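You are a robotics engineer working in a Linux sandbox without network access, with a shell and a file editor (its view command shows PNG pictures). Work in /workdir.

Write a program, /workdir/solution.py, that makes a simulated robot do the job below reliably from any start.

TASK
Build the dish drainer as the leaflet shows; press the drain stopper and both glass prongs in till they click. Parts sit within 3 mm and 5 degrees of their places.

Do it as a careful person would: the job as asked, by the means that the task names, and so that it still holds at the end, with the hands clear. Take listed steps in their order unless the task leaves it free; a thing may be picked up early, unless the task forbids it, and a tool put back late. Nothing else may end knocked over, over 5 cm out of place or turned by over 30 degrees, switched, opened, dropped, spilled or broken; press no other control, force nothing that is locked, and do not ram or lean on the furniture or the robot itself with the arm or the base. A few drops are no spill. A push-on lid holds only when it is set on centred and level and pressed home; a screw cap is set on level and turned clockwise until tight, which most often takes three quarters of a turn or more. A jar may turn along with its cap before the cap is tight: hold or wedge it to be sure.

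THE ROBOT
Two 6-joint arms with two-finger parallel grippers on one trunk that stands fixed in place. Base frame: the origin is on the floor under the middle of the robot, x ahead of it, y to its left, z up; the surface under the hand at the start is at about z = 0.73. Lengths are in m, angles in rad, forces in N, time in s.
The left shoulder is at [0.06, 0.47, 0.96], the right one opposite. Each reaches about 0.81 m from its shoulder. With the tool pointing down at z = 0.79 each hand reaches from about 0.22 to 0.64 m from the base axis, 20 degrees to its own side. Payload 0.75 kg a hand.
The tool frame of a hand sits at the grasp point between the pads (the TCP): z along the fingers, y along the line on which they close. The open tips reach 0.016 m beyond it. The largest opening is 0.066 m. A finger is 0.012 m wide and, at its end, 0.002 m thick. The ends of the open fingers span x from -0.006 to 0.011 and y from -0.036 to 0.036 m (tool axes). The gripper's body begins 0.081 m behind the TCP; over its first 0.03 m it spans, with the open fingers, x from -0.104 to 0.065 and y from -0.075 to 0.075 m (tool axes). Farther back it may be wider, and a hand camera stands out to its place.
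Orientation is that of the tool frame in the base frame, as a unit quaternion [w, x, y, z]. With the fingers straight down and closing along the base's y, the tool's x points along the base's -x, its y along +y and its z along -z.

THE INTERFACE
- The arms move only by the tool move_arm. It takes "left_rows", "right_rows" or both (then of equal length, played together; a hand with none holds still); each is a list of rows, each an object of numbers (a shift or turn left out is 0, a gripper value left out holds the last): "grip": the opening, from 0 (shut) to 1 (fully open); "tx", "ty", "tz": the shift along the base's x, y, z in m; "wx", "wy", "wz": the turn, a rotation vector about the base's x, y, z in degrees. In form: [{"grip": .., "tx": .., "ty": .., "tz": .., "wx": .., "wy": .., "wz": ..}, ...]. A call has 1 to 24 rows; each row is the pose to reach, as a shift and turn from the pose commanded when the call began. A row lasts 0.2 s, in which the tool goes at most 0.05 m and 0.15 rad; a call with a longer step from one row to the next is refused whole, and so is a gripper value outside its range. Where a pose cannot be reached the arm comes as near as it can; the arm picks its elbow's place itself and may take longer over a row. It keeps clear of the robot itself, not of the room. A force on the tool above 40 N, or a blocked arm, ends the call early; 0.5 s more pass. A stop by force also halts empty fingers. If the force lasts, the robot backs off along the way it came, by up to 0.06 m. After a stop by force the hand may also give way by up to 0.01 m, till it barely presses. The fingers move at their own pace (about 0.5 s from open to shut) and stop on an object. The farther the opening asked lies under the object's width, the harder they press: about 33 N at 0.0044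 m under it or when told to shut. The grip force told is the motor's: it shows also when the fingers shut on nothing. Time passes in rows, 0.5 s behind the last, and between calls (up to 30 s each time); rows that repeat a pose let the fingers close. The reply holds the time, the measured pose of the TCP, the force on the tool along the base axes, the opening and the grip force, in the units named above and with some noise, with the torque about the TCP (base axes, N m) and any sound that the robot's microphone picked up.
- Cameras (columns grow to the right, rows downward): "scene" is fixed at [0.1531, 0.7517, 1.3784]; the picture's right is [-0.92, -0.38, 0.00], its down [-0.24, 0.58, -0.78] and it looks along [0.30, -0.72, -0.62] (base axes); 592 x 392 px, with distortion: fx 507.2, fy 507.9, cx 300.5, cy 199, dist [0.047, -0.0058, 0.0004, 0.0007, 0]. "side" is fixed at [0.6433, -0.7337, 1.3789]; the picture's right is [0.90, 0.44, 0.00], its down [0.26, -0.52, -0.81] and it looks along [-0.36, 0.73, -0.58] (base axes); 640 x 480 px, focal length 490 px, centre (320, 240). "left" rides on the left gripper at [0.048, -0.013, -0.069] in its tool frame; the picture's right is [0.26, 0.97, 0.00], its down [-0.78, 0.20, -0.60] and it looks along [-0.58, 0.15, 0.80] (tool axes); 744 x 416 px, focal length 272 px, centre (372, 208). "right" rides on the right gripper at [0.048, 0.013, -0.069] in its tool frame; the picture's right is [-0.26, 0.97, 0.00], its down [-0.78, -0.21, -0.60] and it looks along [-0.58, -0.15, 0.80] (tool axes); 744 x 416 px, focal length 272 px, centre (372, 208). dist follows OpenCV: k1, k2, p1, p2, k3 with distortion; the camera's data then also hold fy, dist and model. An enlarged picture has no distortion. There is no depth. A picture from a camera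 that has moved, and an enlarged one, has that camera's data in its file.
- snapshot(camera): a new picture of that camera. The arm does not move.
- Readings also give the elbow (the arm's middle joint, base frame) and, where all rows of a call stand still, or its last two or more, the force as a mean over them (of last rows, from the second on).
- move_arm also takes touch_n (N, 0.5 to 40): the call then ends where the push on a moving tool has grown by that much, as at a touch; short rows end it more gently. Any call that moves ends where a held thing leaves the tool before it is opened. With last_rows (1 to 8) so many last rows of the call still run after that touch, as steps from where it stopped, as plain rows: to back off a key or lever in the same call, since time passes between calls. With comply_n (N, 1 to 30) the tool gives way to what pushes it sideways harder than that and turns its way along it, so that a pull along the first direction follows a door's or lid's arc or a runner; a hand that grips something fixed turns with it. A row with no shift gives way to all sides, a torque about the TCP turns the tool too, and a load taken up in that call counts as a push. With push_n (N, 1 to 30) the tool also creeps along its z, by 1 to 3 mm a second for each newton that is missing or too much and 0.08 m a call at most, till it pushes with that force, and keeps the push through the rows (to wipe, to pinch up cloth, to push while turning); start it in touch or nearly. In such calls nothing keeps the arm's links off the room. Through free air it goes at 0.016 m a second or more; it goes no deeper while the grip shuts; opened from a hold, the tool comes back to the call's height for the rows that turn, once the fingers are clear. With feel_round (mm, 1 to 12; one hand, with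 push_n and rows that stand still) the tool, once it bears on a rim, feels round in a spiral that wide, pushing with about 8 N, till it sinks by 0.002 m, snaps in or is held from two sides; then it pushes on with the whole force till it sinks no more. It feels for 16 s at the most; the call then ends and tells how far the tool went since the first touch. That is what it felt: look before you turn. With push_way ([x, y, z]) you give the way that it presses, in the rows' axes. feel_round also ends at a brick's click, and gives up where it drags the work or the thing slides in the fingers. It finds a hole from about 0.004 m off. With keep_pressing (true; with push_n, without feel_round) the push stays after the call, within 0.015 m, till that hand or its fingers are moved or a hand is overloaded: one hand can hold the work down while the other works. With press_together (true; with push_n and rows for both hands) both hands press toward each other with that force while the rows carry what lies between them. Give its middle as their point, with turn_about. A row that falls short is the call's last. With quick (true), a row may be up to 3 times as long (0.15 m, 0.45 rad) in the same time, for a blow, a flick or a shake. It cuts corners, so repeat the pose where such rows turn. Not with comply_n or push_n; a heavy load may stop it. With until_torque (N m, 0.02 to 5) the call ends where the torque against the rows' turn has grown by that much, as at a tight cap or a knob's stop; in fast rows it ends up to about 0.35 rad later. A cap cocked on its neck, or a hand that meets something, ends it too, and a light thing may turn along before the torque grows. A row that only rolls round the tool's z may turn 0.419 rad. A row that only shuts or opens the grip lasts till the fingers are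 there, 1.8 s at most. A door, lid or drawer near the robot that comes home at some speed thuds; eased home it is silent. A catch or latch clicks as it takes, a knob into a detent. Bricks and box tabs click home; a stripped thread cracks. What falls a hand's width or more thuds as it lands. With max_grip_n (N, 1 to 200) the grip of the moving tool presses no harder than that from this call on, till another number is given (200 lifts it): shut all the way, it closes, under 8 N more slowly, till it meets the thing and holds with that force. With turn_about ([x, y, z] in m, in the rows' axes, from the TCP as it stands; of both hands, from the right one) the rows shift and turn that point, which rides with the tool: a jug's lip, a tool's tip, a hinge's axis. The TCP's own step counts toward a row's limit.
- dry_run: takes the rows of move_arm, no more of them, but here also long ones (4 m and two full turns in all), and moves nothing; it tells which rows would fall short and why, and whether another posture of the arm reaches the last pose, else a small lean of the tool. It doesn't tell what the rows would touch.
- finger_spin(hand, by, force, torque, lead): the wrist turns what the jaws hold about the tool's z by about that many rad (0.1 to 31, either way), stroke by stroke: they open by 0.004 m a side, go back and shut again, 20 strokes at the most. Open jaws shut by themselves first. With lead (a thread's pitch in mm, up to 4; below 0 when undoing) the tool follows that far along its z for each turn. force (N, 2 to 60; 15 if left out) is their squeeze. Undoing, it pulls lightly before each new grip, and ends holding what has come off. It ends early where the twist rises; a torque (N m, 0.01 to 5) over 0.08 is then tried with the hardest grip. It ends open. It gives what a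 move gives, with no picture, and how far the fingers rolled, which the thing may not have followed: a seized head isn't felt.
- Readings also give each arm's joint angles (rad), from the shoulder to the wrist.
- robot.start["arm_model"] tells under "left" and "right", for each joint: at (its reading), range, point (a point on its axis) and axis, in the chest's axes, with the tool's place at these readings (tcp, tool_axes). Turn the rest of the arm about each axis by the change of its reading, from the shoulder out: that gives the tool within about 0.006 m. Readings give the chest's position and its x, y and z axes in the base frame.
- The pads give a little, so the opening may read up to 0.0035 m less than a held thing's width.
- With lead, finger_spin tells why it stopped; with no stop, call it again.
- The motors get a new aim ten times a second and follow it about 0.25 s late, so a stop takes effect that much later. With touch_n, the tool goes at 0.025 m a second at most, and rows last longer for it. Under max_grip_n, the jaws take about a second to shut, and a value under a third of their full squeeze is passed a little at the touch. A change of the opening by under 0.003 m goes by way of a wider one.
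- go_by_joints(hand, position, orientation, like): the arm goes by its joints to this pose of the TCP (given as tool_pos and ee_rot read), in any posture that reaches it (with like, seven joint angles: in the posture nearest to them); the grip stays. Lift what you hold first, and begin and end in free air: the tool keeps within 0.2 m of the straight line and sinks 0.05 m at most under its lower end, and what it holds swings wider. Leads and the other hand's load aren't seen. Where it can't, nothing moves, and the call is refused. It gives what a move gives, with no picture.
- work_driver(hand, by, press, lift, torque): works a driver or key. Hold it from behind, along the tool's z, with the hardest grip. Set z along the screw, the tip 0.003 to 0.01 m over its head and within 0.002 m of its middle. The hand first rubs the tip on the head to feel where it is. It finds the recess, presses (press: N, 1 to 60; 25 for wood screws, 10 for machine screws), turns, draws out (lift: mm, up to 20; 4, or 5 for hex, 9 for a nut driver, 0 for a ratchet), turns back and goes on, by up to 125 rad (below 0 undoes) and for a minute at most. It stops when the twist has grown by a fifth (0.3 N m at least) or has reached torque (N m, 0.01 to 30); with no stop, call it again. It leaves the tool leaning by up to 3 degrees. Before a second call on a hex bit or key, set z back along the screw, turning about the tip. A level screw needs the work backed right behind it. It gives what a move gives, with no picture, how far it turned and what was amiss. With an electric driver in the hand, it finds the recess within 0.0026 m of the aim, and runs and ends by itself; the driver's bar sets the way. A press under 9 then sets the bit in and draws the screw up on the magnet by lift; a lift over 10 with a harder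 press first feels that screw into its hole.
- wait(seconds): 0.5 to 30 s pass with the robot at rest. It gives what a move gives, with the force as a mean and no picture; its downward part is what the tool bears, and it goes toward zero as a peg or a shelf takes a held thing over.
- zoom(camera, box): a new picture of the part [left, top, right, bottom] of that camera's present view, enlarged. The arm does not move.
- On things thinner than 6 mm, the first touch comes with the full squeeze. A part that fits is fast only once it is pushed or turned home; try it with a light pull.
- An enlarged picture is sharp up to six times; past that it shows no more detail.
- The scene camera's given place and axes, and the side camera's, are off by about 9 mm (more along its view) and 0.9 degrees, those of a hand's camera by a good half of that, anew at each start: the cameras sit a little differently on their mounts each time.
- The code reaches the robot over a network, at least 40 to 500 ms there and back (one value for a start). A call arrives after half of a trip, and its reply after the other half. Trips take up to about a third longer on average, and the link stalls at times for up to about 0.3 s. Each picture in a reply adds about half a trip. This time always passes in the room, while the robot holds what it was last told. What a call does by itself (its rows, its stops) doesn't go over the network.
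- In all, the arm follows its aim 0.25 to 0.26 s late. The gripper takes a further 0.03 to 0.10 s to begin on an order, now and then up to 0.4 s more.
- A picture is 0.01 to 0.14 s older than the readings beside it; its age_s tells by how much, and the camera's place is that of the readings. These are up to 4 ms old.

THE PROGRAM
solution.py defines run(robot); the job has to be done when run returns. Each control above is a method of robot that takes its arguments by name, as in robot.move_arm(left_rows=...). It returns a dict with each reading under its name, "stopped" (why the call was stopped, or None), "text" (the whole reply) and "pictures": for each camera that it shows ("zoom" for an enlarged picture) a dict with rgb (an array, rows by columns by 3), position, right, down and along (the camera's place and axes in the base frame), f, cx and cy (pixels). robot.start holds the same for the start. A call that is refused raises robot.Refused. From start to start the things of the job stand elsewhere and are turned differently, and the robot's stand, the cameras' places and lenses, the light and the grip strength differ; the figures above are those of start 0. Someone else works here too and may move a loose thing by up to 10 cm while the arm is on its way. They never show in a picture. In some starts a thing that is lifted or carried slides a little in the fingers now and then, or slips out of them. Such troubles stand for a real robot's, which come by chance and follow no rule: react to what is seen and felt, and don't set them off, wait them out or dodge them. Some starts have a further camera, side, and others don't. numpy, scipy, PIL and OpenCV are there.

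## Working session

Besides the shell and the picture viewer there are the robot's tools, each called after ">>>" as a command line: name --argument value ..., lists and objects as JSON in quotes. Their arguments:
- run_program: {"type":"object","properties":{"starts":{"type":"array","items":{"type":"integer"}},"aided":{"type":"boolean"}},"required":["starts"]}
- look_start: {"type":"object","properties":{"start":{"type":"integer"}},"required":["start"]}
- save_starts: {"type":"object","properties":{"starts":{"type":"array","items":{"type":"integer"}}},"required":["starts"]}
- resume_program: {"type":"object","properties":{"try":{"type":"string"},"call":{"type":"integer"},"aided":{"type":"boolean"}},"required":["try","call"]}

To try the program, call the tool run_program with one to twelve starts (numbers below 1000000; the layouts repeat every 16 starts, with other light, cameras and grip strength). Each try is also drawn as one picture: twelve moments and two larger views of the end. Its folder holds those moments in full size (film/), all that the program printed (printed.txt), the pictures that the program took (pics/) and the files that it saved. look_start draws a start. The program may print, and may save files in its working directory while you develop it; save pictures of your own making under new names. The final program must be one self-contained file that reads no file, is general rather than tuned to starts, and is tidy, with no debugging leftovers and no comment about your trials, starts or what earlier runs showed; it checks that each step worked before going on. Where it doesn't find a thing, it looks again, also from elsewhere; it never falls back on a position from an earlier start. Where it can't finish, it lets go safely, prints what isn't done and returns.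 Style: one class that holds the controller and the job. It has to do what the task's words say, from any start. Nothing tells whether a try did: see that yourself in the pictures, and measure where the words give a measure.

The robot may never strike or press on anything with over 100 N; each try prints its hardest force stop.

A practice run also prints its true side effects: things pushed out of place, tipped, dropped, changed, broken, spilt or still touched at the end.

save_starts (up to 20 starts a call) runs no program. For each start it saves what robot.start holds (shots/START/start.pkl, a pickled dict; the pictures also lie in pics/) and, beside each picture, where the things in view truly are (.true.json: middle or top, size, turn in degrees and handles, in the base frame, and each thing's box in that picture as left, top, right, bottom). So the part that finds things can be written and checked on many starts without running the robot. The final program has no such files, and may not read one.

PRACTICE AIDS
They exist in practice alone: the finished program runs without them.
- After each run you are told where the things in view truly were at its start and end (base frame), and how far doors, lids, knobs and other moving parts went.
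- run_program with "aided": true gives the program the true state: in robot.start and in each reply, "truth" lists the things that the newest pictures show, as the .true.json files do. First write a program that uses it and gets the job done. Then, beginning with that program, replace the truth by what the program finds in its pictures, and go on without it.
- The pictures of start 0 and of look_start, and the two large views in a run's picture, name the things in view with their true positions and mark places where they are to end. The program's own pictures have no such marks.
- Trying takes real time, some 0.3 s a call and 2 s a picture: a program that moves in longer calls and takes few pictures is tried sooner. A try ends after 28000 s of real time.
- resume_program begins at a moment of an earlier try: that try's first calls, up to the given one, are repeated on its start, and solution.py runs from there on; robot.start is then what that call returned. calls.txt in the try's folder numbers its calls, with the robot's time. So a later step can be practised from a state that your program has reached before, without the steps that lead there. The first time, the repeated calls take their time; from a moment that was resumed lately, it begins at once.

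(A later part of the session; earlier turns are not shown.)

View /workdir/runs/021_start26/film.png

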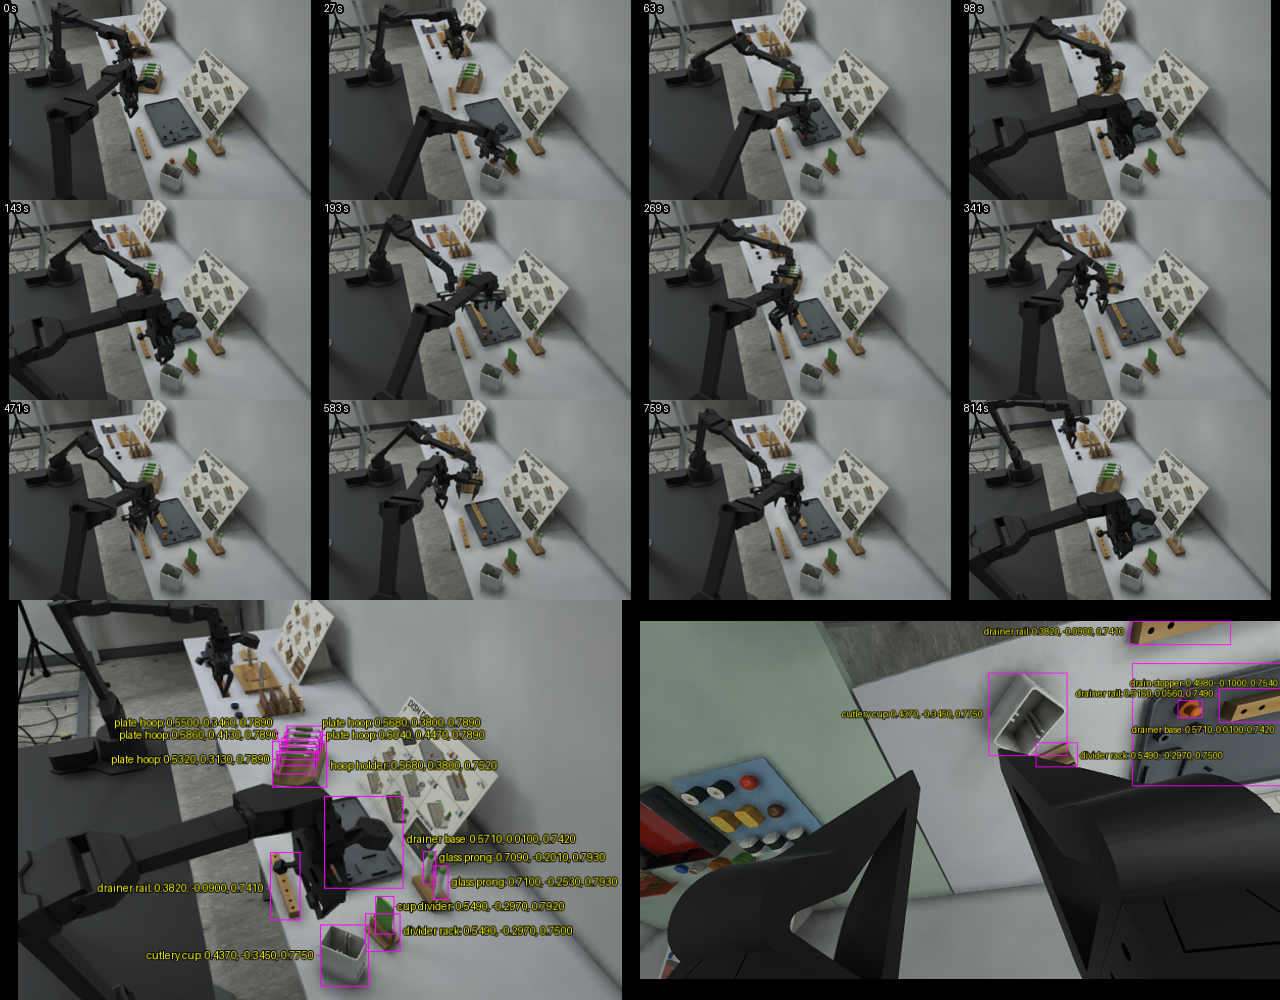

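```bash
cd /workdir; ls; wc -l src/*.py; cat src/f_job.py
```

```text
dev
mk.sh
mont.py
pics
runs
shots
solution.py
src
start0
tmp
  429 src/a_geo.py
  187 src/b_vis.py
  416 src/c_est.py
  207 src/d_move.py
  204 src/e_plan.py
  454 src/f_job.py
 1897 total
    # ------------------------------------------------------------ looking for things

    def lookouts(self, places):
        views = []
        for (x, y, heading, tilt), arm in product(places, self.free_arms()):
            self.travel(arm, frame((x, y * arm.side, 1.07), attitude(heading * arm.side, tilt)), OPENING)
            views.append(self.snapshot(arm, blur=6))
        return views

    def look_round(self, place, distance, tilt):
        """Views of a place from three sides."""
        arms = sorted(self.free_arms(), key=lambda arm: norm(arm.shoulder - place))
        views = []
        for arm in (arms[0], arms[0], arms[-1]):
            before = [self.pose(view.arm, view) for view in views]
            if not self.watch(arm, place[None], distance, tilt, unlike=before):
                arm = arms[0]
                self.watch(arm, place[None], distance, tilt, unlike=before)
            views.append(self.snapshot(arm, blur=4))
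        return views

    def survey(self):
        """Calibrates the hand cameras on the fingers and looks for the whole kit."""
        views = [self.new_view(arm, self.robot.start['pictures'][arm.name], blur=8) for arm in self.arms]
        for view in views:
            self.fit(view, view.fingers)
        for places in LOOKOUTS:
            missing = [thing for thing in self.things if not thing.parent]
            if missing:
                views += self.lookouts(places)
            for thing in missing:
                self.find(thing, views)

    def lose(self, thing):
        """Gives up a thing's place; it is searched for before anything else is done."""
        if thing.parent.kind == 'arm':
            thing.parent.held = None
        if thing.seat:
            thing.seat.part = thing.seat = None
        thing.lost_at, thing.parent = np.minimum(self.box(thing)[0][:3, 3], [np.inf, np.inf, TABLE + 0.05]), None

    def search(self, thing):
        """Looks for a thing round where it was last seen, and then all over the table."""
        place, thing.lost_at = thing.lost_at, None
        if place is None or not self.find(thing, self.look_round(place, 0.33, -5), place):
            if not any(self.find(thing, self.lookouts(places)) for places in LOOKOUTS):
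                raise RuntimeError('the %s is not in sight' % thing.kind)
        # Which way up a fallen part lies shows only from close by.
        if thing.handled and thing.kind in TELLTALE:
            self.lose(thing)
            self.find(thing, self.look_round(thing.lost_at, 0.16 + thing.mesh.half.max(), 0), thing.lost_at)

    def wanted(self):
        """The things to be searched for before the job can go on."""
        missing = [thing for thing in self.things if not thing.parent]
        urgent = [thing for thing in missing if thing is self.base or thing.lost_at is not None]
        lacking = [seat.kind for seat in self.waiting()[:1] if not self.supply(seat.kind)]
        return urgent or [thing for thing in missing if any(member.kind in lacking for member in self.family(thing))]

    def confirm(self, thing, views, shift):
        """Measures a thing again, allowing for a small shift of what it stands on. Raises where it is not there."""
        root = self.root(thing)
        if root.parent is not self.table:
            return self.measure_held(root.parent, views)
        self.loosen(root.slot, self.slide_sd(self.pose(root), shift, min(shift / root.mesh.half.max(), 3 * DEG)))
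        if self.fit_all(views, self.family(root)) < 0.5:
            self.lose(root)
            raise RuntimeError('the %s is not where it was' % root.kind)

    def loosen_in_hand(self, arm, sd):
        self.loosen(arm.held.slot, sd * np.array([MM, MM, MM, DEG, DEG, DEG]), about=inverse(self.in_hand(arm)) @ frame(PAD))

    def measure_held(self, arm, views):
        """Measures how a part sits in the fingers, allowing for more and more of a slip."""
        for sd in ([1.5, 0.1, 1.5, 0.2, 1.5, 0.2], [4, 1, 4, 3, 8, 2], [6, 1, 6, 3, 15, 2]):
            self.loosen_in_hand(arm, sd)
            if self.fit_all(views, [arm.held]) > 0.42:
                return
        raise RuntimeError('the %s is not seen in the hand' % arm.held.kind)

    # ------------------------------------------------------------ taking

    def grasp(self, arm, thing, tool, opening, width):
        """From just short of a tool pose given in a thing's axes, goes there by sight and shuts the fingers."""
        def short_of(distance):
            return self.pose(thing) @ tool @ frame((0, 0, -distance))

        def miss():
            return np.abs(carry(inverse(short_of(0)) @ self.pose(arm), [PAD])[0] - PAD)

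        goal = short_of(0)
        try:
            self.confirm(thing, [self.snapshot(arm)], 3 * MM)
            self.line(arm, short_of(0.028), opening=opening)
            self.confirm(thing, [self.snapshot(arm)], MM)
            for distance in (0.022, 0.019, 0.017):
                self.steer(arm, short_of(distance))
                if miss()[1] < 0.2 * (opening - width):
                    break
            thing.handled = True
            self.line(arm, short_of(0.007), 0.008)
            self.steer(arm, short_of(0))
            if miss().max() > 2.5 * MM:
                self.steer(arm, short_of(0))
            if miss().max() > 5 * MM:
                raise RuntimeError('the fingers do not get to the %s' % thing.kind)
            self.relax(arm)
            self.set_grip(arm, 0)
            if not -3.8 * MM < arm.opening - width < 4 * MM or arm.opening < MM:
                self.lose(thing)
                raise RuntimeError('the fingers missed the %s' % thing.kind)
        except RuntimeError:
            arm.failed.append(goal)
            self.withdraw(arm, max(opening, arm.opening))
            raise

    def withdraw(self, arm, opening):
        self.relax(arm)
        self.set_grip(arm, opening)
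        self.line(arm, self.pose(arm) @ frame((0, 0, -0.05)), 0.01)

    def take(self, grip):
        """Grasps a part, which rides on that hand from then on."""
        arm, part, holds = grip.arm, grip.part, self.holds[grip.part.kind]
        self.grasp(arm, part, grip.tool, holds.opening[grip.hold], holds.width[grip.hold])
        part.home = part.home or new_seat(part.kind, self.table, inverse(self.pose(self.table)) @ self.pose(part), 0)
        # The pads centre the part and more or less square it; it keeps its place and turn along them.
        pads = holds.tools[grip.hold] @ frame(PAD)
        offset = gap(frame(PAD), inverse(self.pose(arm)) @ self.pose(part) @ grip.spin @ pads)
        self.put(part, arm, moved(frame(PAD), offset * [1, 0, 1, 0.3, 1, 0.3]) @ inverse(pads), np.zeros(6))
        arm.held, arm.tool, self.other(arm).held = part, holds.tools[grip.hold], None
        roll, _, yaw = np.abs(offset[3:]) / DEG
        self.loosen_in_hand(arm, [1, 0.5, 1 + 0.1 * roll, 0.8 + 0.5 * roll, 1, 0.8 + 0.5 * yaw])

    def lift(self, arm):
        """Lifts the held part straight up, clear of what it stands in."""
        corners, boxes = carry(self.pose(arm.held), arm.held.mesh.corners), self.obstacles()[len(self.fixtures):]
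        clear = [height for height in np.arange(0.05, 0.12, 0.01)
                 if all(box_distance(corners + [0, 0, height], box).min() > 8 * MM for box in boxes)]
        self.line(arm, raised(self.pose(arm), min(clear, default=0.12)), 0.007)

    def pick(self, grip, seat):
        self.travel(grip.arm, self.pose(grip.part) @ grip.tool @ frame((0, 0, -0.08)), OPENING)
        self.take(grip)
        grip.part.tries = 0
        if not self.engaged(grip.part, seat):
            self.lift(grip.arm)

    def change_hands(self, grip, meeting):
        """Passes a part to the grip's hand, in mid-air at the pose meeting."""
        taker, giver = grip.arm, self.other(grip.arm)
        moves = [(giver, meeting @ inverse(self.in_hand(giver)), None),
                 (taker, meeting @ grip.tool @ frame((0, 0, -0.08)), OPENING)]
        for arm, goal, opening in moves[::-1]:
            self.travel(arm, frame((0, 0.08 * arm.side, 0)) @ goal, opening)
        for arm, goal, _ in moves:
            self.line(arm, goal)
        self.measure_held(giver, [self.snapshot(giver)])
        opening = self.present_hold(giver).opening[0]
        self.take(grip)
        self.withdraw(giver, opening)
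        for arm in (giver, taker):
            self.line(arm, frame((0, 0.08 * arm.side, 0)) @ self.pose(arm))

    def slide_base(self, slide):
        arm = slide.arm
        if self.other(arm).held:
            self.park(self.other(arm))
        self.travel(arm, self.pose(self.base) @ slide.tool @ frame((0, 0, -0.08)), OPENING)
        self.grasp(arm, self.base, slide.tool, self.RIM_OPENING, 3 * MM)
        start = self.pose(arm)
        try:
            for stop in slide.stops:
                self.line(arm, frame(stop) @ start, 0.008, push=0)
        finally:
            self.base.rel = frame((self.pose(arm) - start)[:3, 3] * [1, 1, 0]) @ self.base.rel
            self.withdraw(arm, self.RIM_OPENING)
        self.line(arm, self.pose(arm) @ frame((0, 0, -0.07)), opening=OPENING)
        self.confirm(self.base, [self.snapshot(arm)], 8 * MM)

    # ------------------------------------------------------------ fitting

    def tool_over(self, plan, height):
        """The tool pose that has the held part so high over its seat."""
        return raised(self.seat_pose(plan.seat), height) @ plan.spin @ inverse(self.in_hand(plan.arm))

    def sights(self, seat, *heights):
        """The corners of a seat's part at some heights over it."""
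        return np.vstack([carry(raised(self.seat_pose(seat), h), self.meshes[seat.kind].corners) for h in heights])

    def post_watcher(self, plan):
        feet = self.sights(plan.seat, plan.seat.depth + 4 * MM)[::2]
        way = [self.joints_to(plan.arm, self.tool_over(plan, h)) for h in (0, plan.seat.depth, plan.seat.depth + 0.06)]
        self.watch(self.other(plan.arm), feet, 0.2, 25, avoid=way)

    def inspect(self, plan, first=False):
        """Measures the held part against its seat with both cameras."""
        seat, watcher = plan.seat, self.other(plan.arm)
        points = self.sights(seat, self.offset(plan.part, seat)[1], max(seat.depth - 0.03, 0))
        views = [self.snapshot(watcher) if first else self.close_up(watcher, np.vstack([points + 0.012, points - 0.012])),
                 self.snapshot(plan.arm)]
        if seat.parent is not self.table:
            self.confirm(seat.parent, views, 3 * MM if first else 0.5 * MM)
        self.measure_held(plan.arm, views[::-1])
        if self.plan_for(plan.arm, seat).cost > self.HOPELESS:
            raise RuntimeError('the %s cannot be set down as it is held' % seat.kind)

    def lower(self, plan, height):
        """Comes down over the seat in steps that keep the joints turning one way, correcting as it goes."""
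        for _ in range(5):
            aside, now = self.offset(plan.part, plan.seat)
            if now < height + 1.5 * MM and (aside < MM or now < height - 0.5 * MM):
                break
            step = np.clip(0.6 * (now - height), 3 * MM, 0.02)
            self.steer(plan.arm, self.tool_over(plan, min(max(now - step, height), now - MM)),
                       0.4 * DEG if now > plan.seat.depth + 8 * MM else DEG)

    def sink(self, plan):
        """Pushes the part down its seat, harder where it sticks. Tells whether it got home."""
        seat, push = plan.seat, 0.0
        clicks = seat.kind in ROUND and seat.parent is self.base
        seen_down = self.offset(plan.part, seat)[1] < 1.5 * MM
        for _ in range(40):
            aside, height = self.offset(plan.part, seat)
            if aside > 4.5 * MM and height > seat.depth - 4 * MM:
                break
            step = np.clip(height / 3, 4 * MM, 0.012) if height < seat.depth - 3 * MM else 3.5 * MM
            self.steer(plan.arm, self.tool_over(plan, max(height - step, -2 * MM)), push=push)
            now = self.offset(plan.part, seat)[1]
            if clicks and ('click' in self.heard or 'snap' in self.heard):
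                return True
            if height - now > MM:
                push /= 2
                continue
            if now < 2 * MM and (not clicks or seen_down and push >= 20):
                return True
            entered = now < seat.depth - 2 * MM
            push += 4 if entered else 2
            if push > ((24 if clicks else 12) if entered else 2 if seat.kind in ('hoop', 'divider') else 6):
                break
        return False

    def place(self, plan):
        """Brings the held part over its seat and sets it in. Tells whether it got home."""
        arm, part, seat = plan.arm, plan.part, plan.seat
        self.heard, away = '', not self.engaged(part, seat)
        if away:
            self.travel(arm, self.tool_over(plan, seat.depth + 0.03), descend=False)
        self.post_watcher(plan)
        self.inspect(plan, first=True)
        if away:
            self.line(arm, self.tool_over(plan, seat.depth + 0.03))
        for attempt in range(4):
            if (attempt or not away) and not self.entered(plan):
                self.line(arm, raised(self.pose(arm), seat.depth + 0.022 - self.offset(part, seat)[1]), 0.007)
            for height in (0.014, 0.006):
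                self.lower(plan, seat.depth + height)
                self.inspect(plan)
            self.lower(plan, seat.depth + 0.002)
            if self.sink(plan):
                return True
            self.relax(arm)
            self.inspect(plan)
        return False

    def entered(self, plan):
        aside, height = self.offset(plan.part, plan.seat)
        return aside < 4.5 * MM and height < plan.seat.depth - 4 * MM

    def lean(self, hoop):
        """How far the top of a fitted hoop is out of the upright plane of its seat."""
        return abs(carry(inverse(self.seat_pose(hoop.seat)) @ self.pose(hoop), [HOOP_TOP])[0, 0])

    def wiggle(self, arm, seat):
        """Twists a gripped hoop to and fro. The rails shift on their pegs, and their holes' walls right all hoops."""
        start, axis = self.pose(arm), self.seat_pose(seat)
        for angle in (-3.5, 3.5):
            self.line(arm, axis @ flat(yaw=angle * DEG) @ inverse(axis) @ start, 0.005, push=0)

    def let_go(self, plan):
        opening = self.present_hold(plan.arm).opening[0]
        self.hand_over(plan.part, plan.seat.parent, [0.7 * MM] * 3 + [DEG] * 3)
        plan.arm.held = None
        self.withdraw(plan.arm, opening)

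    def install(self, plan):
        arm, part, seat = plan.arm, plan.part, plan.seat
        home = self.place(plan)
        if not home:
            arm.failed.append(self.tool_over(plan, 0))
        elif part.kind == 'hoop':
            self.wiggle(arm, seat)
            self.loosen(part.slot, [0, 0, 0, 0, 0, 2 * DEG])
        # A part that sticks half way is let go, as pulling it out would take other parts along.
        if home or self.entered(plan):
            self.let_go(plan)
            views = [self.close_up(self.other(arm), self.sights(seat, -0.02, 0.02)), self.snapshot(arm)]
            self.confirm(self.base, views, MM)
            if not self.shows(part, views):
                self.lose(part)
            elif self.sits(part, seat) and (home or part.kind not in ROUND):
                seat.fills += 1
                return self.settle(part, seat)
        else:
            self.lift(arm)
        raise RuntimeError('the %s is not home' % part.kind)

    def shows(self, part, views):
        """Measures a part on its own and tells whether it is there."""
        self.loosen(part.slot, [MM] * 3 + [DEG] * 3)
        return self.fit_all(views, [part]) > 0.3

    def sits(self, part, seat):
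        aside, height = self.offset(part, seat)
        return aside < 5 * MM and height < 3 * MM

    def settle(self, part, seat):
        """Records that a part sits in a seat."""
        wobble = 1.5 if seat.kind in ROUND + ('divider',) else 0.2
        self.put(part, self.base, seat.rel, np.r_[[0.4 * MM] * 3, wobble * DEG, wobble * DEG, 0.5 * DEG])
        part.seat, seat.part = seat, part

    def deliver(self, arm, seat):
        """Sets the held part into a seat, or passes it to the other hand if that comes cheaper."""
        plan, holds, taker = self.plan_for(arm, seat), self.holds[seat.kind], self.other(arm)
        costs, spins, meetings = (table[0] for table in self.pass_costs(arm, self.present_hold(arm), seat.kind))
        spins = holds.spins[spins]
        tools = spins @ holds.tools
        costs = costs + self.costs_ahead(seat)[int(taker is self.arms[1])] + self.mistrust(taker, meetings @ tools)
        plan.part.tries += 1
        if plan.part.tries > 5 or min(plan.cost, costs.min() - 5) > self.HOPELESS:
            self.put_back(arm)
        elif plan.cost < self.HOPELESS and (plan.cost < costs.min() or self.engaged(plan.part, seat)):
            self.install(plan)
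        else:
            if self.engaged(plan.part, seat):
                self.lift(arm)
            k = costs.argmin()
            self.change_hands(Record(arm=taker, part=plan.part, hold=k, spin=spins[k], tool=tools[k]), meetings[k])

    def put_back(self, arm):
        """Sets the held part down where it came from, by sight if that can be done."""
        part, home = arm.held, arm.held.home
        plan = self.plan_for(arm, home)
        try:
            self.place(plan)
        except RuntimeError:
            if not arm.held:
                raise
            with suppress(RuntimeError):
                self.line(arm, raised(self.seat_pose(home), home.depth + 3 * MM) @ plan.spin @ arm.tool, 0.007)
        if arm.held:
            self.let_go(plan)
            self.lose(part)

    # ------------------------------------------------------------ the job

    def next_seat(self, kind):
        """The seat to fill next with a part of a kind, and the cost of doing so."""
        seats = [seat for seat in self.waiting() if seat.kind == kind]
        seats = [seat for seat in seats if self.engaged(self.supply(kind)[0], seat)] or seats
        if kind == 'hoop':
            # Hoops go in from their holder's side, so that none has to pass between two others.
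            side = np.sign(self.pose(self.supply(kind)[0].home.parent)[1, 3])
            seats = [max(seats, key=lambda seat: side * self.seat_pose(seat)[1, 3])]
        costs = self.seat_costs(seats)[0]
        return seats[costs.argmin()], costs.min()

    def advance(self):
        """Takes one step toward the finished drainer from whatever state things are in."""
        if self.wanted():
            return self.search(self.wanted()[0])
        if not self.waiting():
            return self.review()
        kind = self.waiting()[0].kind
        arm = next((arm for arm in self.arms if arm.held), None)
        if arm:
            with suppress(RuntimeError):
                self.measure_held(arm, [self.snapshot(arm)])
        seat, cost = self.next_seat(kind)
        # A slide shakes the hoops, so the base is best brought to its last place before them.
        before_hoops = kind == 'hoop' and not (self.fitted('hoop') or arm or seat.slides)
        slide = (before_hoops or cost > self.EASY) and seat.slides < self.SLIDES and self.best_slide(seat)
        if slide and slide.blocked:
            self.pick(self.best_pick(seat, slide.stops[-1]), seat)
        elif slide:
            seat.slides += 1
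            self.slide_base(slide)
        elif arm:
            self.deliver(arm, seat)
        else:
            self.pick(self.best_pick(seat), seat)

    def right_hoops(self):
        """Wiggles the fitted hoop that is easiest to get at."""
        holds, choices = self.holds['hoop'], list(product(self.arms, self.fitted('hoop')))
        costs = np.array([self.pick_costs(arm, hoop)[:, 0] for arm, hoop in choices]) + 1e4 * ~holds.upright[:, None]
        choice, hold, spin = np.unravel_index(costs.argmin(), costs.shape)
        (arm, hoop), tool = choices[choice], holds.spins[spin] @ holds.tools[hold]
        self.travel(arm, self.pose(hoop) @ tool @ frame((0, 0, -0.08)), OPENING)
        self.grasp(arm, hoop, tool, holds.opening[hold], holds.width[hold])
        try:
            for _ in range(2):
                self.steer(arm, self.seat_pose(hoop.seat) @ tool, push=0)
            self.wiggle(arm, hoop.seat)
        finally:
            self.withdraw(arm, holds.opening[hold])

    def review(self):
        """Looks the drainer over: opens the seat of a part that is out of place, and rights hoops that lean."""
        def in_place(seat, views):
            return self.shows(seat.part, views) and self.sits(seat.part, seat)

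        overview = self.look_round(raised(self.pose(self.base), 0.05)[:3, 3], 0.3, 0)
        self.confirm(self.base, overview, 3 * MM)
        lean = max(map(self.lean, self.fitted('hoop')))
        for seat in self.seats:
            part = seat.part
            if not (in_place(seat, overview) or in_place(seat, self.look_round(self.box(part)[0][:3, 3], 0.2, 10))):
                return self.lose(part)
        self.reviews += 1
        self.finished = lean < 3.5 * MM or self.reviews > 3
        if not self.finished:
            self.right_hoops()

    def build(self):
        with suppress(RuntimeError):
            self.survey()
        progress, patience = 0, self.PATIENCE
        while patience and not self.finished:
            try:
                self.advance()
            except RuntimeError as trouble:
                print('Setback:', trouble)
                if 'reach' in str(trouble):
                    with suppress(RuntimeError):
                        self.park(self.random.choice(self.free_arms()))
            before, progress = progress, sum(min(seat.fills, self.FILLS) for seat in self.seats)
            patience = self.PATIENCE if progress > before else patience - 1
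        for arm in self.arms:
            with suppress(RuntimeError):
                if arm.held:
                    self.put_back(arm)
        for arm in self.arms:
            with suppress(RuntimeError):
                self.park(arm)
        if self.waiting():
            print('Not fitted:', ', '.join(seat.kind for seat in self.waiting()))
        elif not self.finished:
            print('All parts went in, but the finished drainer could not be checked.')


def run(robot):
    DrainerBuilder(robot).build()
```

```bash
cd /workdir; cat src/e_plan.py; cat src/d_move.py
```

```text
    # ------------------------------------------------------------ planning

    def waiting(self):
        return [seat for seat in self.seats if not seat.part]

    def fitted(self, kind):
        return [seat.part for seat in self.seats if seat.kind == kind and seat.part]

    def seat_pose(self, seat):
        """Where a seat is; those of the hoops and the divider go by the rails and the cup."""
        T = self.pose(seat.parent) @ seat.rel
        bearers = self.fitted({'hoop': 'rail', 'divider': 'cup'}.get(seat.kind)) if seat.parent is self.base else []
        if len(bearers) == 2:
            a, b = (carry(self.pose(rail), [(seat.rel - rail.rel)[:3, 3] * [1, 0, 0]])[0] for rail in bearers)
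            return flat(*(a + b)[:2] / 2, T[2, 3], np.arctan2(a[0] - b[0], b[1] - a[1]))
        return self.pose(bearers[0]) @ inverse(bearers[0].rel) @ seat.rel if bearers else T

    def offset(self, part, seat):
        """How far a part's lower end is off the line of a seat, and how high over it."""
        rel = inverse(self.seat_pose(seat)) @ self.pose(part)
        swing = 0 if part.kind in ROUND else abs(rel[1, 0]) * part.mesh.half[:2].max()
        return norm(rel[:2, 3]) + swing, rel[2, 3]

    def engaged(self, part, seat):
        aside, height = self.offset(part, seat)
        return aside < 0.012 and height < seat.depth + 5 * MM and self.pose(part)[2, 2] > 0.95

    def supply(self, kind):
        """The loose parts of a kind; one that is in a hand or half in a seat goes before the others."""
        loose = [part for part in self.located() if part.kind == kind and not part.seat]
        held = [part for part in loose if part.parent.kind == 'arm']
        begun = [part for part in loose for seat in self.seats
                 if seat.kind == kind and not seat.part and self.engaged(part, seat)]
        return held or begun[:1] or loose

    def room_costs(self, arm, holds, poses, boxes, part_box):
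        """The cost of crowding for tool poses, given as a row for each hold."""
        balls = hand_balls(holds.opening[:, None], arm.side)
        body = balls[0, 0][balls[0, 0, :, 2] < -0.072]
        return (self.crowding(poses, balls, boxes, 3 * MM + 0.6 * balls[..., 3])
                + self.crowding(poses, body, [self.box(self.base), part_box], 0.015))

    def mistrust(self, arm, poses):
        """A cost for tool poses like those at which the arm has failed."""
        return sum(1.5 * np.exp(-(apart(poses, failed) / 0.025) ** 2) for failed in arm.failed)

    def effort(self, arm, holds, poses, lift):
        """The cost of reaching tool poses, given as a row for each hold, and of lifting from them."""
        reach = np.maximum(strain(arm.shoulder, poses), strain(arm.shoulder, raised(poses, lift)))
        return holds.cost[:, None] + reach + self.mistrust(arm, poses)

    def pick_costs(self, arm, part):
        """The costs of taking a loose part, by hold, lean and spin."""
        holds = self.holds[part.kind]
        poses = self.pose(part) @ (holds.leans[:, None] @ holds.spins).reshape(-1, 4, 4) @ holds.tools[:, None]
        cost = self.effort(arm, holds, poses, 0.05) + 10 * (poses[..., 2, 2] > -0.5)
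        boxes = self.obstacles(but=(part, self.base)) + [self.trunk_for(arm, poses.reshape(-1, 4, 4)[cost.argmin()])]
        cost += self.room_costs(arm, holds, poses, boxes, self.box(part)) if cost.min() < 30 else 1e4
        return cost.reshape(len(cost), len(holds.leans), -1) + holds.lean_cost[:, None]

    def put_costs(self, arm, holds, seat, shifts=((0, 0, 0),)):
        """The costs of setting a part into a seat, by shift of the seat, hold and spin."""
        T, model = self.seat_pose(seat), self.meshes[seat.kind]
        poses = T @ holds.spins @ holds.tools[:, None]
        room = self.room_costs(arm, holds, poses, self.obstacles(but=[self.base] + self.supply(seat.kind)),
                               (T @ frame(model.middle), model.half)) + 1e4 * ~holds.upright[:, None]
        return np.array([room + self.effort(arm, holds, frame(shift) @ poses, seat.lift) for shift in shifts])

    def present_hold(self, arm):
        """The hold that a hand has on its part, in the form of a table of holds."""
        holds, tool = self.holds[arm.held.kind], inverse(self.in_hand(arm))
        nearest = [apart(holds.tools, tool).argmin()]
        return Record(tools=tool[None], spins=holds.spins, nearest=nearest[0], opening=holds.opening[nearest],
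                      cost=holds.cost[nearest], upright=holds.upright[nearest])

    def plan_for(self, arm, seat):
        """The cheapest way to set a part into a seat with the hold that the hand has on it."""
        hold = self.present_hold(arm)
        costs = self.put_costs(arm, hold, seat)
        return Record(arm=arm, part=arm.held, seat=seat, spin=hold.spins[costs.argmin()], cost=costs.min())

    def pass_costs(self, giver, given, kind):
        """By the giver's and the taker's hold: the cost of a change of hands, the taker's spin and the meeting."""
        holds, meetings = self.holds[kind], MEETINGS @ frame(-self.meshes[kind].middle)

        def hand(arm, tools, opening):
            poses, balls = meetings @ tools[:, None], hand_balls(opening, arm.side)
            cost = strain(arm.shoulder, poses) + 5 * np.maximum(poses[..., 2, 2] + 0.2, 0) + 0.2 * (1 - meetings[:, 2, 2])
            return cost, carry(tools, balls[..., :3]), balls[0, :, 3]

        spins = len(holds.spins)
        giving, own, radii = hand(giver, given.tools, given.opening)
        taking, far, _ = hand(self.other(giver), (holds.spins @ holds.tools[:, None]).reshape(-1, 4, 4),
                              holds.opening.repeat(spins))
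        both = (radii[:, None] + radii)[:, None]
        costs, places = np.zeros((len(own), len(far))), np.zeros((len(own), len(far)), int)
        for k, centres in enumerate(own):
            room = cdist(centres, far.reshape(-1, 3)).reshape(len(radii), len(far), -1) - both
            total = giving[k] + taking
            costs[k] = total.min(1) + tightness((room / (3 * MM + 0.5 * both)).min((0, 2)), 1)
            places[k] = total.argmin(1)
        costs, places = costs.reshape(len(own), -1, spins), places.reshape(len(own), -1, spins)
        spin = costs.argmin(2)
        return (0.3 + given.cost[:, None] + holds.cost + costs.min(2), spin,
                meetings[np.take_along_axis(places, spin[..., None], 2)[..., 0]])

    def with_passes(self, kind, costs):
        """Costs by hand and hold, lowered wherever a change of hands or two come cheaper."""
        holds = self.holds[kind]
        if holds.passes is None:
            holds.passes = self.pass_costs(self.arms[0], holds, kind)[0]
        for _ in range(2):
            costs = np.minimum(costs, [(holds.passes + costs[1]).min(1), (holds.passes.T + costs[0]).min(1)])
        return costs

    def costs_ahead(self, seat, shift=(0, 0, 0)):
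        """By hand and hold, the cost of getting a held part into a seat."""
        holds = self.holds[seat.kind]
        return self.with_passes(seat.kind, [self.put_costs(arm, holds, seat, [shift])[0].min(1) for arm in self.arms])

    def fetch_costs(self, kind):
        """By hand and hold, the cost of getting hold of a part of a kind."""
        costs = np.full((2, len(self.holds[kind].tools)), 1e4)
        for part, (k, arm) in product(self.supply(kind), enumerate(self.arms)):
            if part is arm.held:
                costs[k, self.present_hold(arm).nearest] = 0
            elif part.parent.kind != 'arm':
                costs[k] = np.minimum(costs[k], self.pick_costs(arm, part).min((1, 2)))
        return self.with_passes(kind, costs)

    def seat_costs(self, seats, shifts=((0, 0, 0),)):
        """The costs of filling seats, by shift of the base and seat."""
        fetch = {kind: self.fetch_costs(kind) for kind in {seat.kind for seat in seats}}
        return np.min([[(self.put_costs(arm, self.holds[seat.kind], seat, shifts).min(2) + fetch[seat.kind][k]).min(1)
                        for seat in seats] for k, arm in enumerate(self.arms)], 0).T

    def best_pick(self, seat, shift=(0, 0, 0)):
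        """The part, the hand and the hold to begin with for a seat, leaving suitable parts for the seats like it."""
        parts, holds = self.supply(seat.kind), self.holds[seat.kind]
        seats = ([seat] + [s for s in self.waiting() if s.kind == seat.kind and s is not seat])[:len(parts)]
        ahead = np.array([self.costs_ahead(s, shift) for s in seats])
        picks = np.array([[self.pick_costs(arm, part) for arm in self.arms] for part in parts])
        picks[picks > picks.min((1, 2, 3, 4), keepdims=True) + 2] = np.inf
        total = picks + ahead[:, None, :, :, None, None]
        least = total.min((2, 3, 4, 5))
        least[1:] = 0.8 * np.minimum(least[1:], 5)
        choice = linear_sum_assignment(least)[1][0]
        hand, hold, lean, spin = np.unravel_index(total[0, choice].argmin(), picks.shape[1:])
        return Record(arm=self.arms[hand], part=parts[choice], hold=hold, spin=holds.spins[spin],
                      tool=holds.leans[lean] @ holds.spins[spin] @ holds.tools[hold])

    def base_ways(self, but=()):
        """Shifts of the base that are free of the other things, each with the corner of its way."""
        T, half = self.box(self.base)
        others = [t for t in self.located() if t.parent is self.table and not any(t is b for b in [self.base, *but])]
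        outline = np.array(list(product(np.linspace(-1, 1, 13), np.linspace(-1, 1, 7), [0])))
        points = np.reshape([carry(self.box(t)[0], outline * t.mesh.half) for t in others], (-1, 3))
        points[:, 2] = T[2, 3]
        margin = np.minimum(box_distance(points, (T, half)) - MM, 0.012)
        home = self.first_place[:3, 3] - self.pose(self.base)[:3, 3]
        ways = []
        for dx, dy in product(np.arange(-0.1, 0.001, 0.0125), np.arange(-0.15, 0.151, 0.015)):
            shift = (home + [dx, dy, 0]) * [1, 1, 0]
            for corner in (shift / 2, shift * [1, 0, 0], shift * [0, 1, 0]):
                stops = np.vstack([np.linspace(0, corner, 6), np.linspace(corner, shift, 6)])
                if norm(shift) > 0.02 and (box_distance(points - stops[:, None], (T, half)) > margin).all():
                    ways.append((corner, shift))
                    break
        return ways

    def rim_hold(self, stops):
        """The cheapest pinch on the base's rim for sliding it by the given shifts: cost, arm and tool pose."""
        spots = ([(x, y, 0) for x in (-100, -50, 0, 50, 100) for y in (-103, 103)]
                 + [(x, y, 90) for x in (-158, 158) for y in (-60, 0, 60)])
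        choices = [(x, y, heading + turn, tilt) for x, y, heading in spots for turn in (0, 180) for tilt in (-25, 0, 25)]
        tools = np.array([frame(np.array([x, y, 17]) * MM, attitude(h, t)) @ frame(-PAD) for x, y, h, t in choices])
        base, family, options = self.pose(self.base), self.family(self.base), []
        own = [self.box(t) for t in family[1:]] + [TABLE_BOX]
        lever = np.abs(np.cross((base @ tools)[:, :3, 3] - base[:3, 3], stops[-1] / norm(stops[-1]))[:, 2])
        holds = Record(cost=6 * lever + np.abs(choices)[:, 3] / 80)
        poses = np.array([frame(stop) for stop in [np.zeros(3), *stops]]) @ base @ tools[:, None]
        for arm in self.free_arms():
            balls = hand_balls(self.RIM_OPENING, arm.side)
            margin = 3 * MM + 0.6 * balls[:, 3]
            cost = (self.effort(arm, holds, poses, 0) + self.crowding(poses, balls, self.obstacles(family), margin)).max(1)
            cost += self.crowding(poses[:, 0], balls, own, margin)
            options.append((cost.min(), arm, tools[cost.argmin()]))
        return min(options, key=lambda option: option[0])

    def best_slide(self, seat):
        """A slide of the base that eases this seat or the later ones, or None. The seat's part may be in its way."""
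        free, parts = [(None, np.zeros(3))] + self.base_ways(), self.supply(seat.kind)
        ways = free + (self.base_ways(but=parts) if len(parts) == 1 and parts[0].parent is self.table else [])
        shifts, blocked = np.array([shift for _, shift in ways]), np.arange(len(ways)) >= len(free)
        later = [s for s in self.waiting() if s is not seat and (s.kind == seat.kind or len(self.fitted('rail')) == 2)]
        costs = self.seat_costs([seat] + later, shifts)
        total = costs[:, 0] + 0.5 * np.minimum(costs[:, 1:], 4).sum(1) + 2 * norm(shifts) + 0.5 * blocked
        for k in np.argsort(total)[:15]:
            if total[k] < total[0] - 0.4:
                cost, arm, tool = self.rim_hold(ways[k])
                if cost < 3:
                    return Record(arm=arm, tool=tool, stops=ways[k], blocked=blocked[k])
        return None

    # ------------------------------------------------------------ moving

    def joints_to(self, arm, T):
        """The joint readings at which the tool truly has the pose T, or comes nearest to it."""
        q = joints_for(arm.shoulder, T)
        for _ in range(3):
            read = T @ inverse(self.tool_chain(arm, q)[0]) @ forward(arm.shoulder, q)[0]
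            q = joints_for(arm.shoulder, drawn_in(arm.shoulder, read, REACH))
        return q

    def send(self, arm, commands, opening=None):
        """Plays joint commands as rows. Raises RuntimeError where they end early or a held part is gone."""
        grip = {} if opening is None else {'grip': float(np.clip(opening / OPENING, 0, 1))}
        dense = [arm.command]
        for q in commands:
            step = gap(forward(arm.shoulder, dense[-1])[0], forward(arm.shoulder, q)[0])
            dense.extend(np.linspace(dense[-1], q, 2 + int(max(norm(step[:3]) / 0.045, norm(step[3:]) / 0.14)))[1:])
        for first in range(1, len(dense), 24):
            origin, batch = forward(arm.shoulder, arm.command)[0], dense[first:first + 24]
            steps = [gap(origin, forward(arm.shoulder, q)[0]) / [1, 1, 1, DEG, DEG, DEG] for q in batch]
            rows = [dict(zip(('tx', 'ty', 'tz', 'wx', 'wy', 'wz'), step.tolist()), **grip) for step in steps]
            try:
                reply = self.robot.move_arm(**{arm.name + '_rows': rows})
            except self.robot.Refused as refusal:
                raise RuntimeError(str(refusal)) from refusal
            self.take_readings(reply)
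            arm.command = batch[-1]
            trouble = reply['stopped'] or next((key for key in reply if 'out of reach' in key), '')
            if trouble:
                arm.command, arm.play = arm.q, np.zeros(6)
            for hand in self.arms:
                if hand.held and (hand.opening < MM or 'left the tool' in trouble):
                    trouble = 'the %s slipped out of the fingers' % hand.held.kind
                    self.lose(hand.held)
            if trouble:
                raise RuntimeError(trouble)

    def follow(self, arm, waypoints, pace=0.035, opening=None, push=None):
        """Moves through joint waypoints at a pace per row, leading each joint by its friction.

        With push, the hand may touch something, and ends up pressing down with about that many newtons.
        """
        Q = np.array([arm.q, *waypoints])
        poses = [forward(arm.shoulder, q)[0] for q in Q]
        steps = np.array([gap(a, b) for a, b in zip(poses, poses[1:])])
        lengths = np.max([norm(steps[:, :3]), 0.28 * norm(steps[:, 3:]), 0.15 * np.abs(np.diff(Q, axis=0)).max(1)], 0)
        clock = np.r_[0, np.cumsum(lengths / pace + 1e-9)]
        ticks = np.linspace(0, clock[-1], 2 + int(clock[-1]))
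        path = np.array([np.interp(ticks, clock, joint) for joint in Q.T]).T
        commands = []
        for q, change in zip(path, np.diff(path, axis=0, append=path[-1:])):
            arm.play = np.clip(arm.play + 10 * change, -FRICTION_PLAY, FRICTION_PLAY)
            commands.append(q + arm.play)
        if push:
            point = self.pose(arm.held or arm)[:3, 3]
            commands = list(commands - push * SOFTNESS * jacobian(arm.shoulder, arm.q, point)[2])
        far = int(lengths.sum() > 0.02)
        self.send(arm, commands + commands[-1:] * far, opening)
        if push is None:
            arm.command = arm.command + (1 if far else 0.6) * (arm.q + arm.play - arm.command)

    def straight(self, arm, start, goal):
        step = gap(start, goal)
        shares = np.linspace(0, 1, 2 + int(norm(step[:3]) / 0.012))[1:]
        return [self.joints_to(arm, moved(start, share * step)) for share in shares]

    def line(self, arm, goal, pace=0.02, opening=None, push=None):
        self.follow(arm, self.straight(arm, self.pose(arm), goal), pace, opening, push)

    def steer(self, arm, goal, slack=0.8 * DEG, push=None):
        """A small, exact move. Shoulder and elbow stick, so they are not reversed for a slight tilt."""
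        step = self.joints_to(arm, goal) - arm.q
        J = jacobian(arm.shoulder, arm.q, self.pose(arm.held or arm)[:3, 3])
        weights, wanted, free = np.array([1, 1, 0.3, 0.03, 0.03, 0.1]), J @ step, np.ones(6)
        for joint in (2, 1):
            if step[joint] * arm.play[joint] <= 0:
                fewer = free * (np.arange(6) != joint)
                trial = np.linalg.lstsq(weights[:, None] * J * fewer, weights * wanted, rcond=1e-9)[0]
                miss = J @ trial - wanted
                if norm(miss[3:]) < slack and abs(miss[2]) < 1.5 * MM:
                    step, free = trial, fewer
        self.follow(arm, [arm.q + step], 0.006, push=push)

    def relax(self, arm):
        """Takes all load off the joints, so that the hand stays put when it lets go."""
        arm.play = np.zeros(6)
        self.send(arm, np.linspace(arm.command, arm.q, 3)[1:])

    def set_grip(self, arm, opening):
        self.send(arm, [arm.command], opening)

    # ------------------------------------------------------------ keeping clear

    def balls(self, arm, q):
        """Balls in the base frame that cover an arm's hand, its forearm and what it holds."""
        T, _, places = forward(arm.shoulder, q)
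        hand = self.carried_balls(arm)
        return np.vstack([np.c_[carry(T, hand[:, :3]), hand[:, 3]],
                          np.c_[np.linspace(places[2], places[3], 7), np.full(7, 0.045)]])

    def carried_balls(self, arm):
        balls = hand_balls(arm.opening, arm.side)
        if arm.held:
            corners = carry(self.in_hand(arm), arm.held.mesh.corners)
            balls = np.vstack([balls, np.c_[corners, np.full(8, 3 * MM)]])
        return balls

    def in_hand(self, arm):
        return inverse(self.pose(arm)) @ self.pose(arm.held)

    def solids(self, thing):
        """Boxes that cover a thing."""
        if thing.kind != 'hoop':
            return [self.box(thing)]
        return [(self.pose(thing) @ frame((0, 0, height * MM)), np.array(half) * MM) for height, half in HOOP_BOXES]

    def obstacles(self, but=()):
        standing = [t for t in self.located() if t.parent.kind != 'arm' and not any(t is b for b in but)]
        return self.fixtures + [box for thing in standing for box in self.solids(thing)]

    def trunk_for(self, arm, T):
        """The robot keeps its commands clear of its trunk: the box that this amounts to for a tool near T."""
        q = self.joints_to(arm, T)
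        command = forward(arm.shoulder, q + FRICTION_PLAY)[0]
        return self.tool_chain(arm, q)[0] @ inverse(command) @ TRUNK_BOX[0], TRUNK_BOX[1]

    def crowding(self, poses, balls, boxes, margin):
        """A cost for tool poses at which the hand's balls come near to boxes."""
        centres = carry(poses, balls[..., :3])
        room = np.min([box_distance(centres, box) for box in boxes], 0) - balls[..., 3]
        return tightness(room, margin).max(-1)

    def elbow_room(self, arm, waypoints):
        """The least distance to the other arm on a way."""
        far = self.balls(self.other(arm), self.other(arm).q)
        near = np.vstack([self.balls(arm, q) for q in waypoints])
        return (norm(near[:, None, :3] - far[:, :3]) - near[:, 3:] - far[:, 3]).min()

    def route(self, arm, goal, descend=True):
        """Joint waypoints to a pose, or to a place over it. Long ways lead over the top of everything."""
        start, balls, boxes = self.pose(arm), self.carried_balls(arm), self.obstacles()
        levels = [0.15, 0.2, 0.29] + [0, 0.1] * bool(norm((goal - start)[:2, 3]) < 0.1)
        options = []
        for level in TABLE + np.array(levels):
            up, over = (raised(T, max(level - (carry(T, balls[:, :3])[:, 2] - balls[:, 3]).min(), 0))
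                        for T in (start, goal))
            up, over = (drawn_in(arm.shoulder, high, max(0.565, norm(wrist_of(low) - arm.shoulder)))
                        for high, low in ((up, start), (over, goal)))
            across = np.linspace(self.joints_to(arm, up), self.joints_to(arm, over), 16)
            poses = np.array([self.tool_chain(arm, q)[0] for q in across])
            options.append((self.crowding(poses, balls, boxes, 0.03).max() + 0.5 * level, level, up, over, across))
        _, _, up, over, across = min(options, key=lambda option: option[:2])
        return self.straight(arm, start, up) + list(across[1:]) + self.straight(arm, over, goal if descend else over)

    def travel(self, arm, goal, opening=None, descend=True):
        way = self.route(arm, goal, descend)
        if self.elbow_room(arm, way) < 0.04:
            self.park(self.other(arm))
        self.follow(arm, way, 0.028 if arm.held else 0.04, opening)

    def park(self, arm):
        """Takes an arm out to its own side, backing away from the other arm first where that is near."""
        goal = frame((0.36, 0.42 * arm.side, 1.03), attitude(0, 0))
        for _ in range(3):
            if arm.held or self.elbow_room(arm, self.route(arm, goal)) > 0.06:
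                break
            start, balls = self.pose(arm), self.carried_balls(arm)
            poses = np.array([frame(0.05 * np.divide(d, norm(d))) @ start
                              for d in product((-1, 0, 1), (-1, 0, 1), (0, 1)) if any(d)])
            room = [self.elbow_room(arm, [self.joints_to(arm, T)]) for T in poses]
            cost = self.crowding(np.array([poses, (poses + start) / 2]), balls, self.obstacles(), 0.02).sum(0)
            self.line(arm, poses[np.argmin(cost + 0.1 * strain(arm.shoulder, poses) - 20 * np.array(room))])
        self.follow(arm, self.route(arm, goal))

    def watch(self, arm, points, distance, tilt, avoid=(), unlike=()):
        """Brings a free hand to where its camera has a clear sight of the points.

        It keeps away from the other arm and from that arm's postures in avoid, and from the poses in unlike.
        """
        sight = np.array([-0.37, 0.14 * arm.side, 0.92])
        choices = np.array(list(product(range(0, 360, 15), range(-30, 50, 15), (0.17, 0.2, 0.24, 0.28, 0.33, 0.4, 0.5))))
        poses = np.array([frame(points.mean(0), attitude(h, t)) @ frame(-d * sight - arm.camera.rel[:3, 3])
                          for h, t, d in choices])
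        cost = strain(arm.shoulder, poses) + np.abs(choices[:, 1] - tilt) / 50 + 8 * np.abs(choices[:, 2] - distance)
        poses, cost = poses[cost < 6], cost[cost < 6]
        if not len(poses):
            return False
        balls, other = hand_balls(OPENING, arm.side), self.other(arm)
        far = np.vstack([self.balls(other, q) for q in [other.q, *avoid]])
        cost += self.crowding(poses, balls, self.obstacles(), 0.05) ** 2
        rays = points + np.linspace(0.06, 0.9, 22)[:, None, None, None] * ((poses @ arm.camera.rel)[:, None, :3, 3] - points)
        for thing in self.located():
            if thing.parent.kind != 'arm' and box_distance(points, self.box(thing)).min() > 0:
                cost += (box_distance(rays, self.box(thing)) < 4 * MM).any(0).mean(1) * (0.5 if thing.kind == 'hoop' else 2)
        for k in np.argsort(cost)[:150]:
            room = (norm(carry(poses[k], balls[:, :3])[:, None] - far[:, :3]) - balls[:, 3:] - far[:, 3]).min()
            blocked = (norm(rays[:, k, :, None] - far[:, :3]) < far[:, 3]).any((0, 2)).mean()
            cost[k] += 10 * max(1 - room / 0.07, 0) ** 2 + 2 * blocked - 100
        for T in unlike:
            cost += 1.5 * np.exp(-(norm(((poses - T) @ arm.camera.rel)[:, :3, 3]) / 0.08) ** 2)
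        for k in np.argsort(cost)[:12]:
            way = self.route(arm, poses[k])
            if self.elbow_room(arm, way) > 0.03:
                if norm(way[-1] - arm.q) > 0.08:
                    self.follow(arm, way, 0.04, OPENING)
                return True
        return False
```

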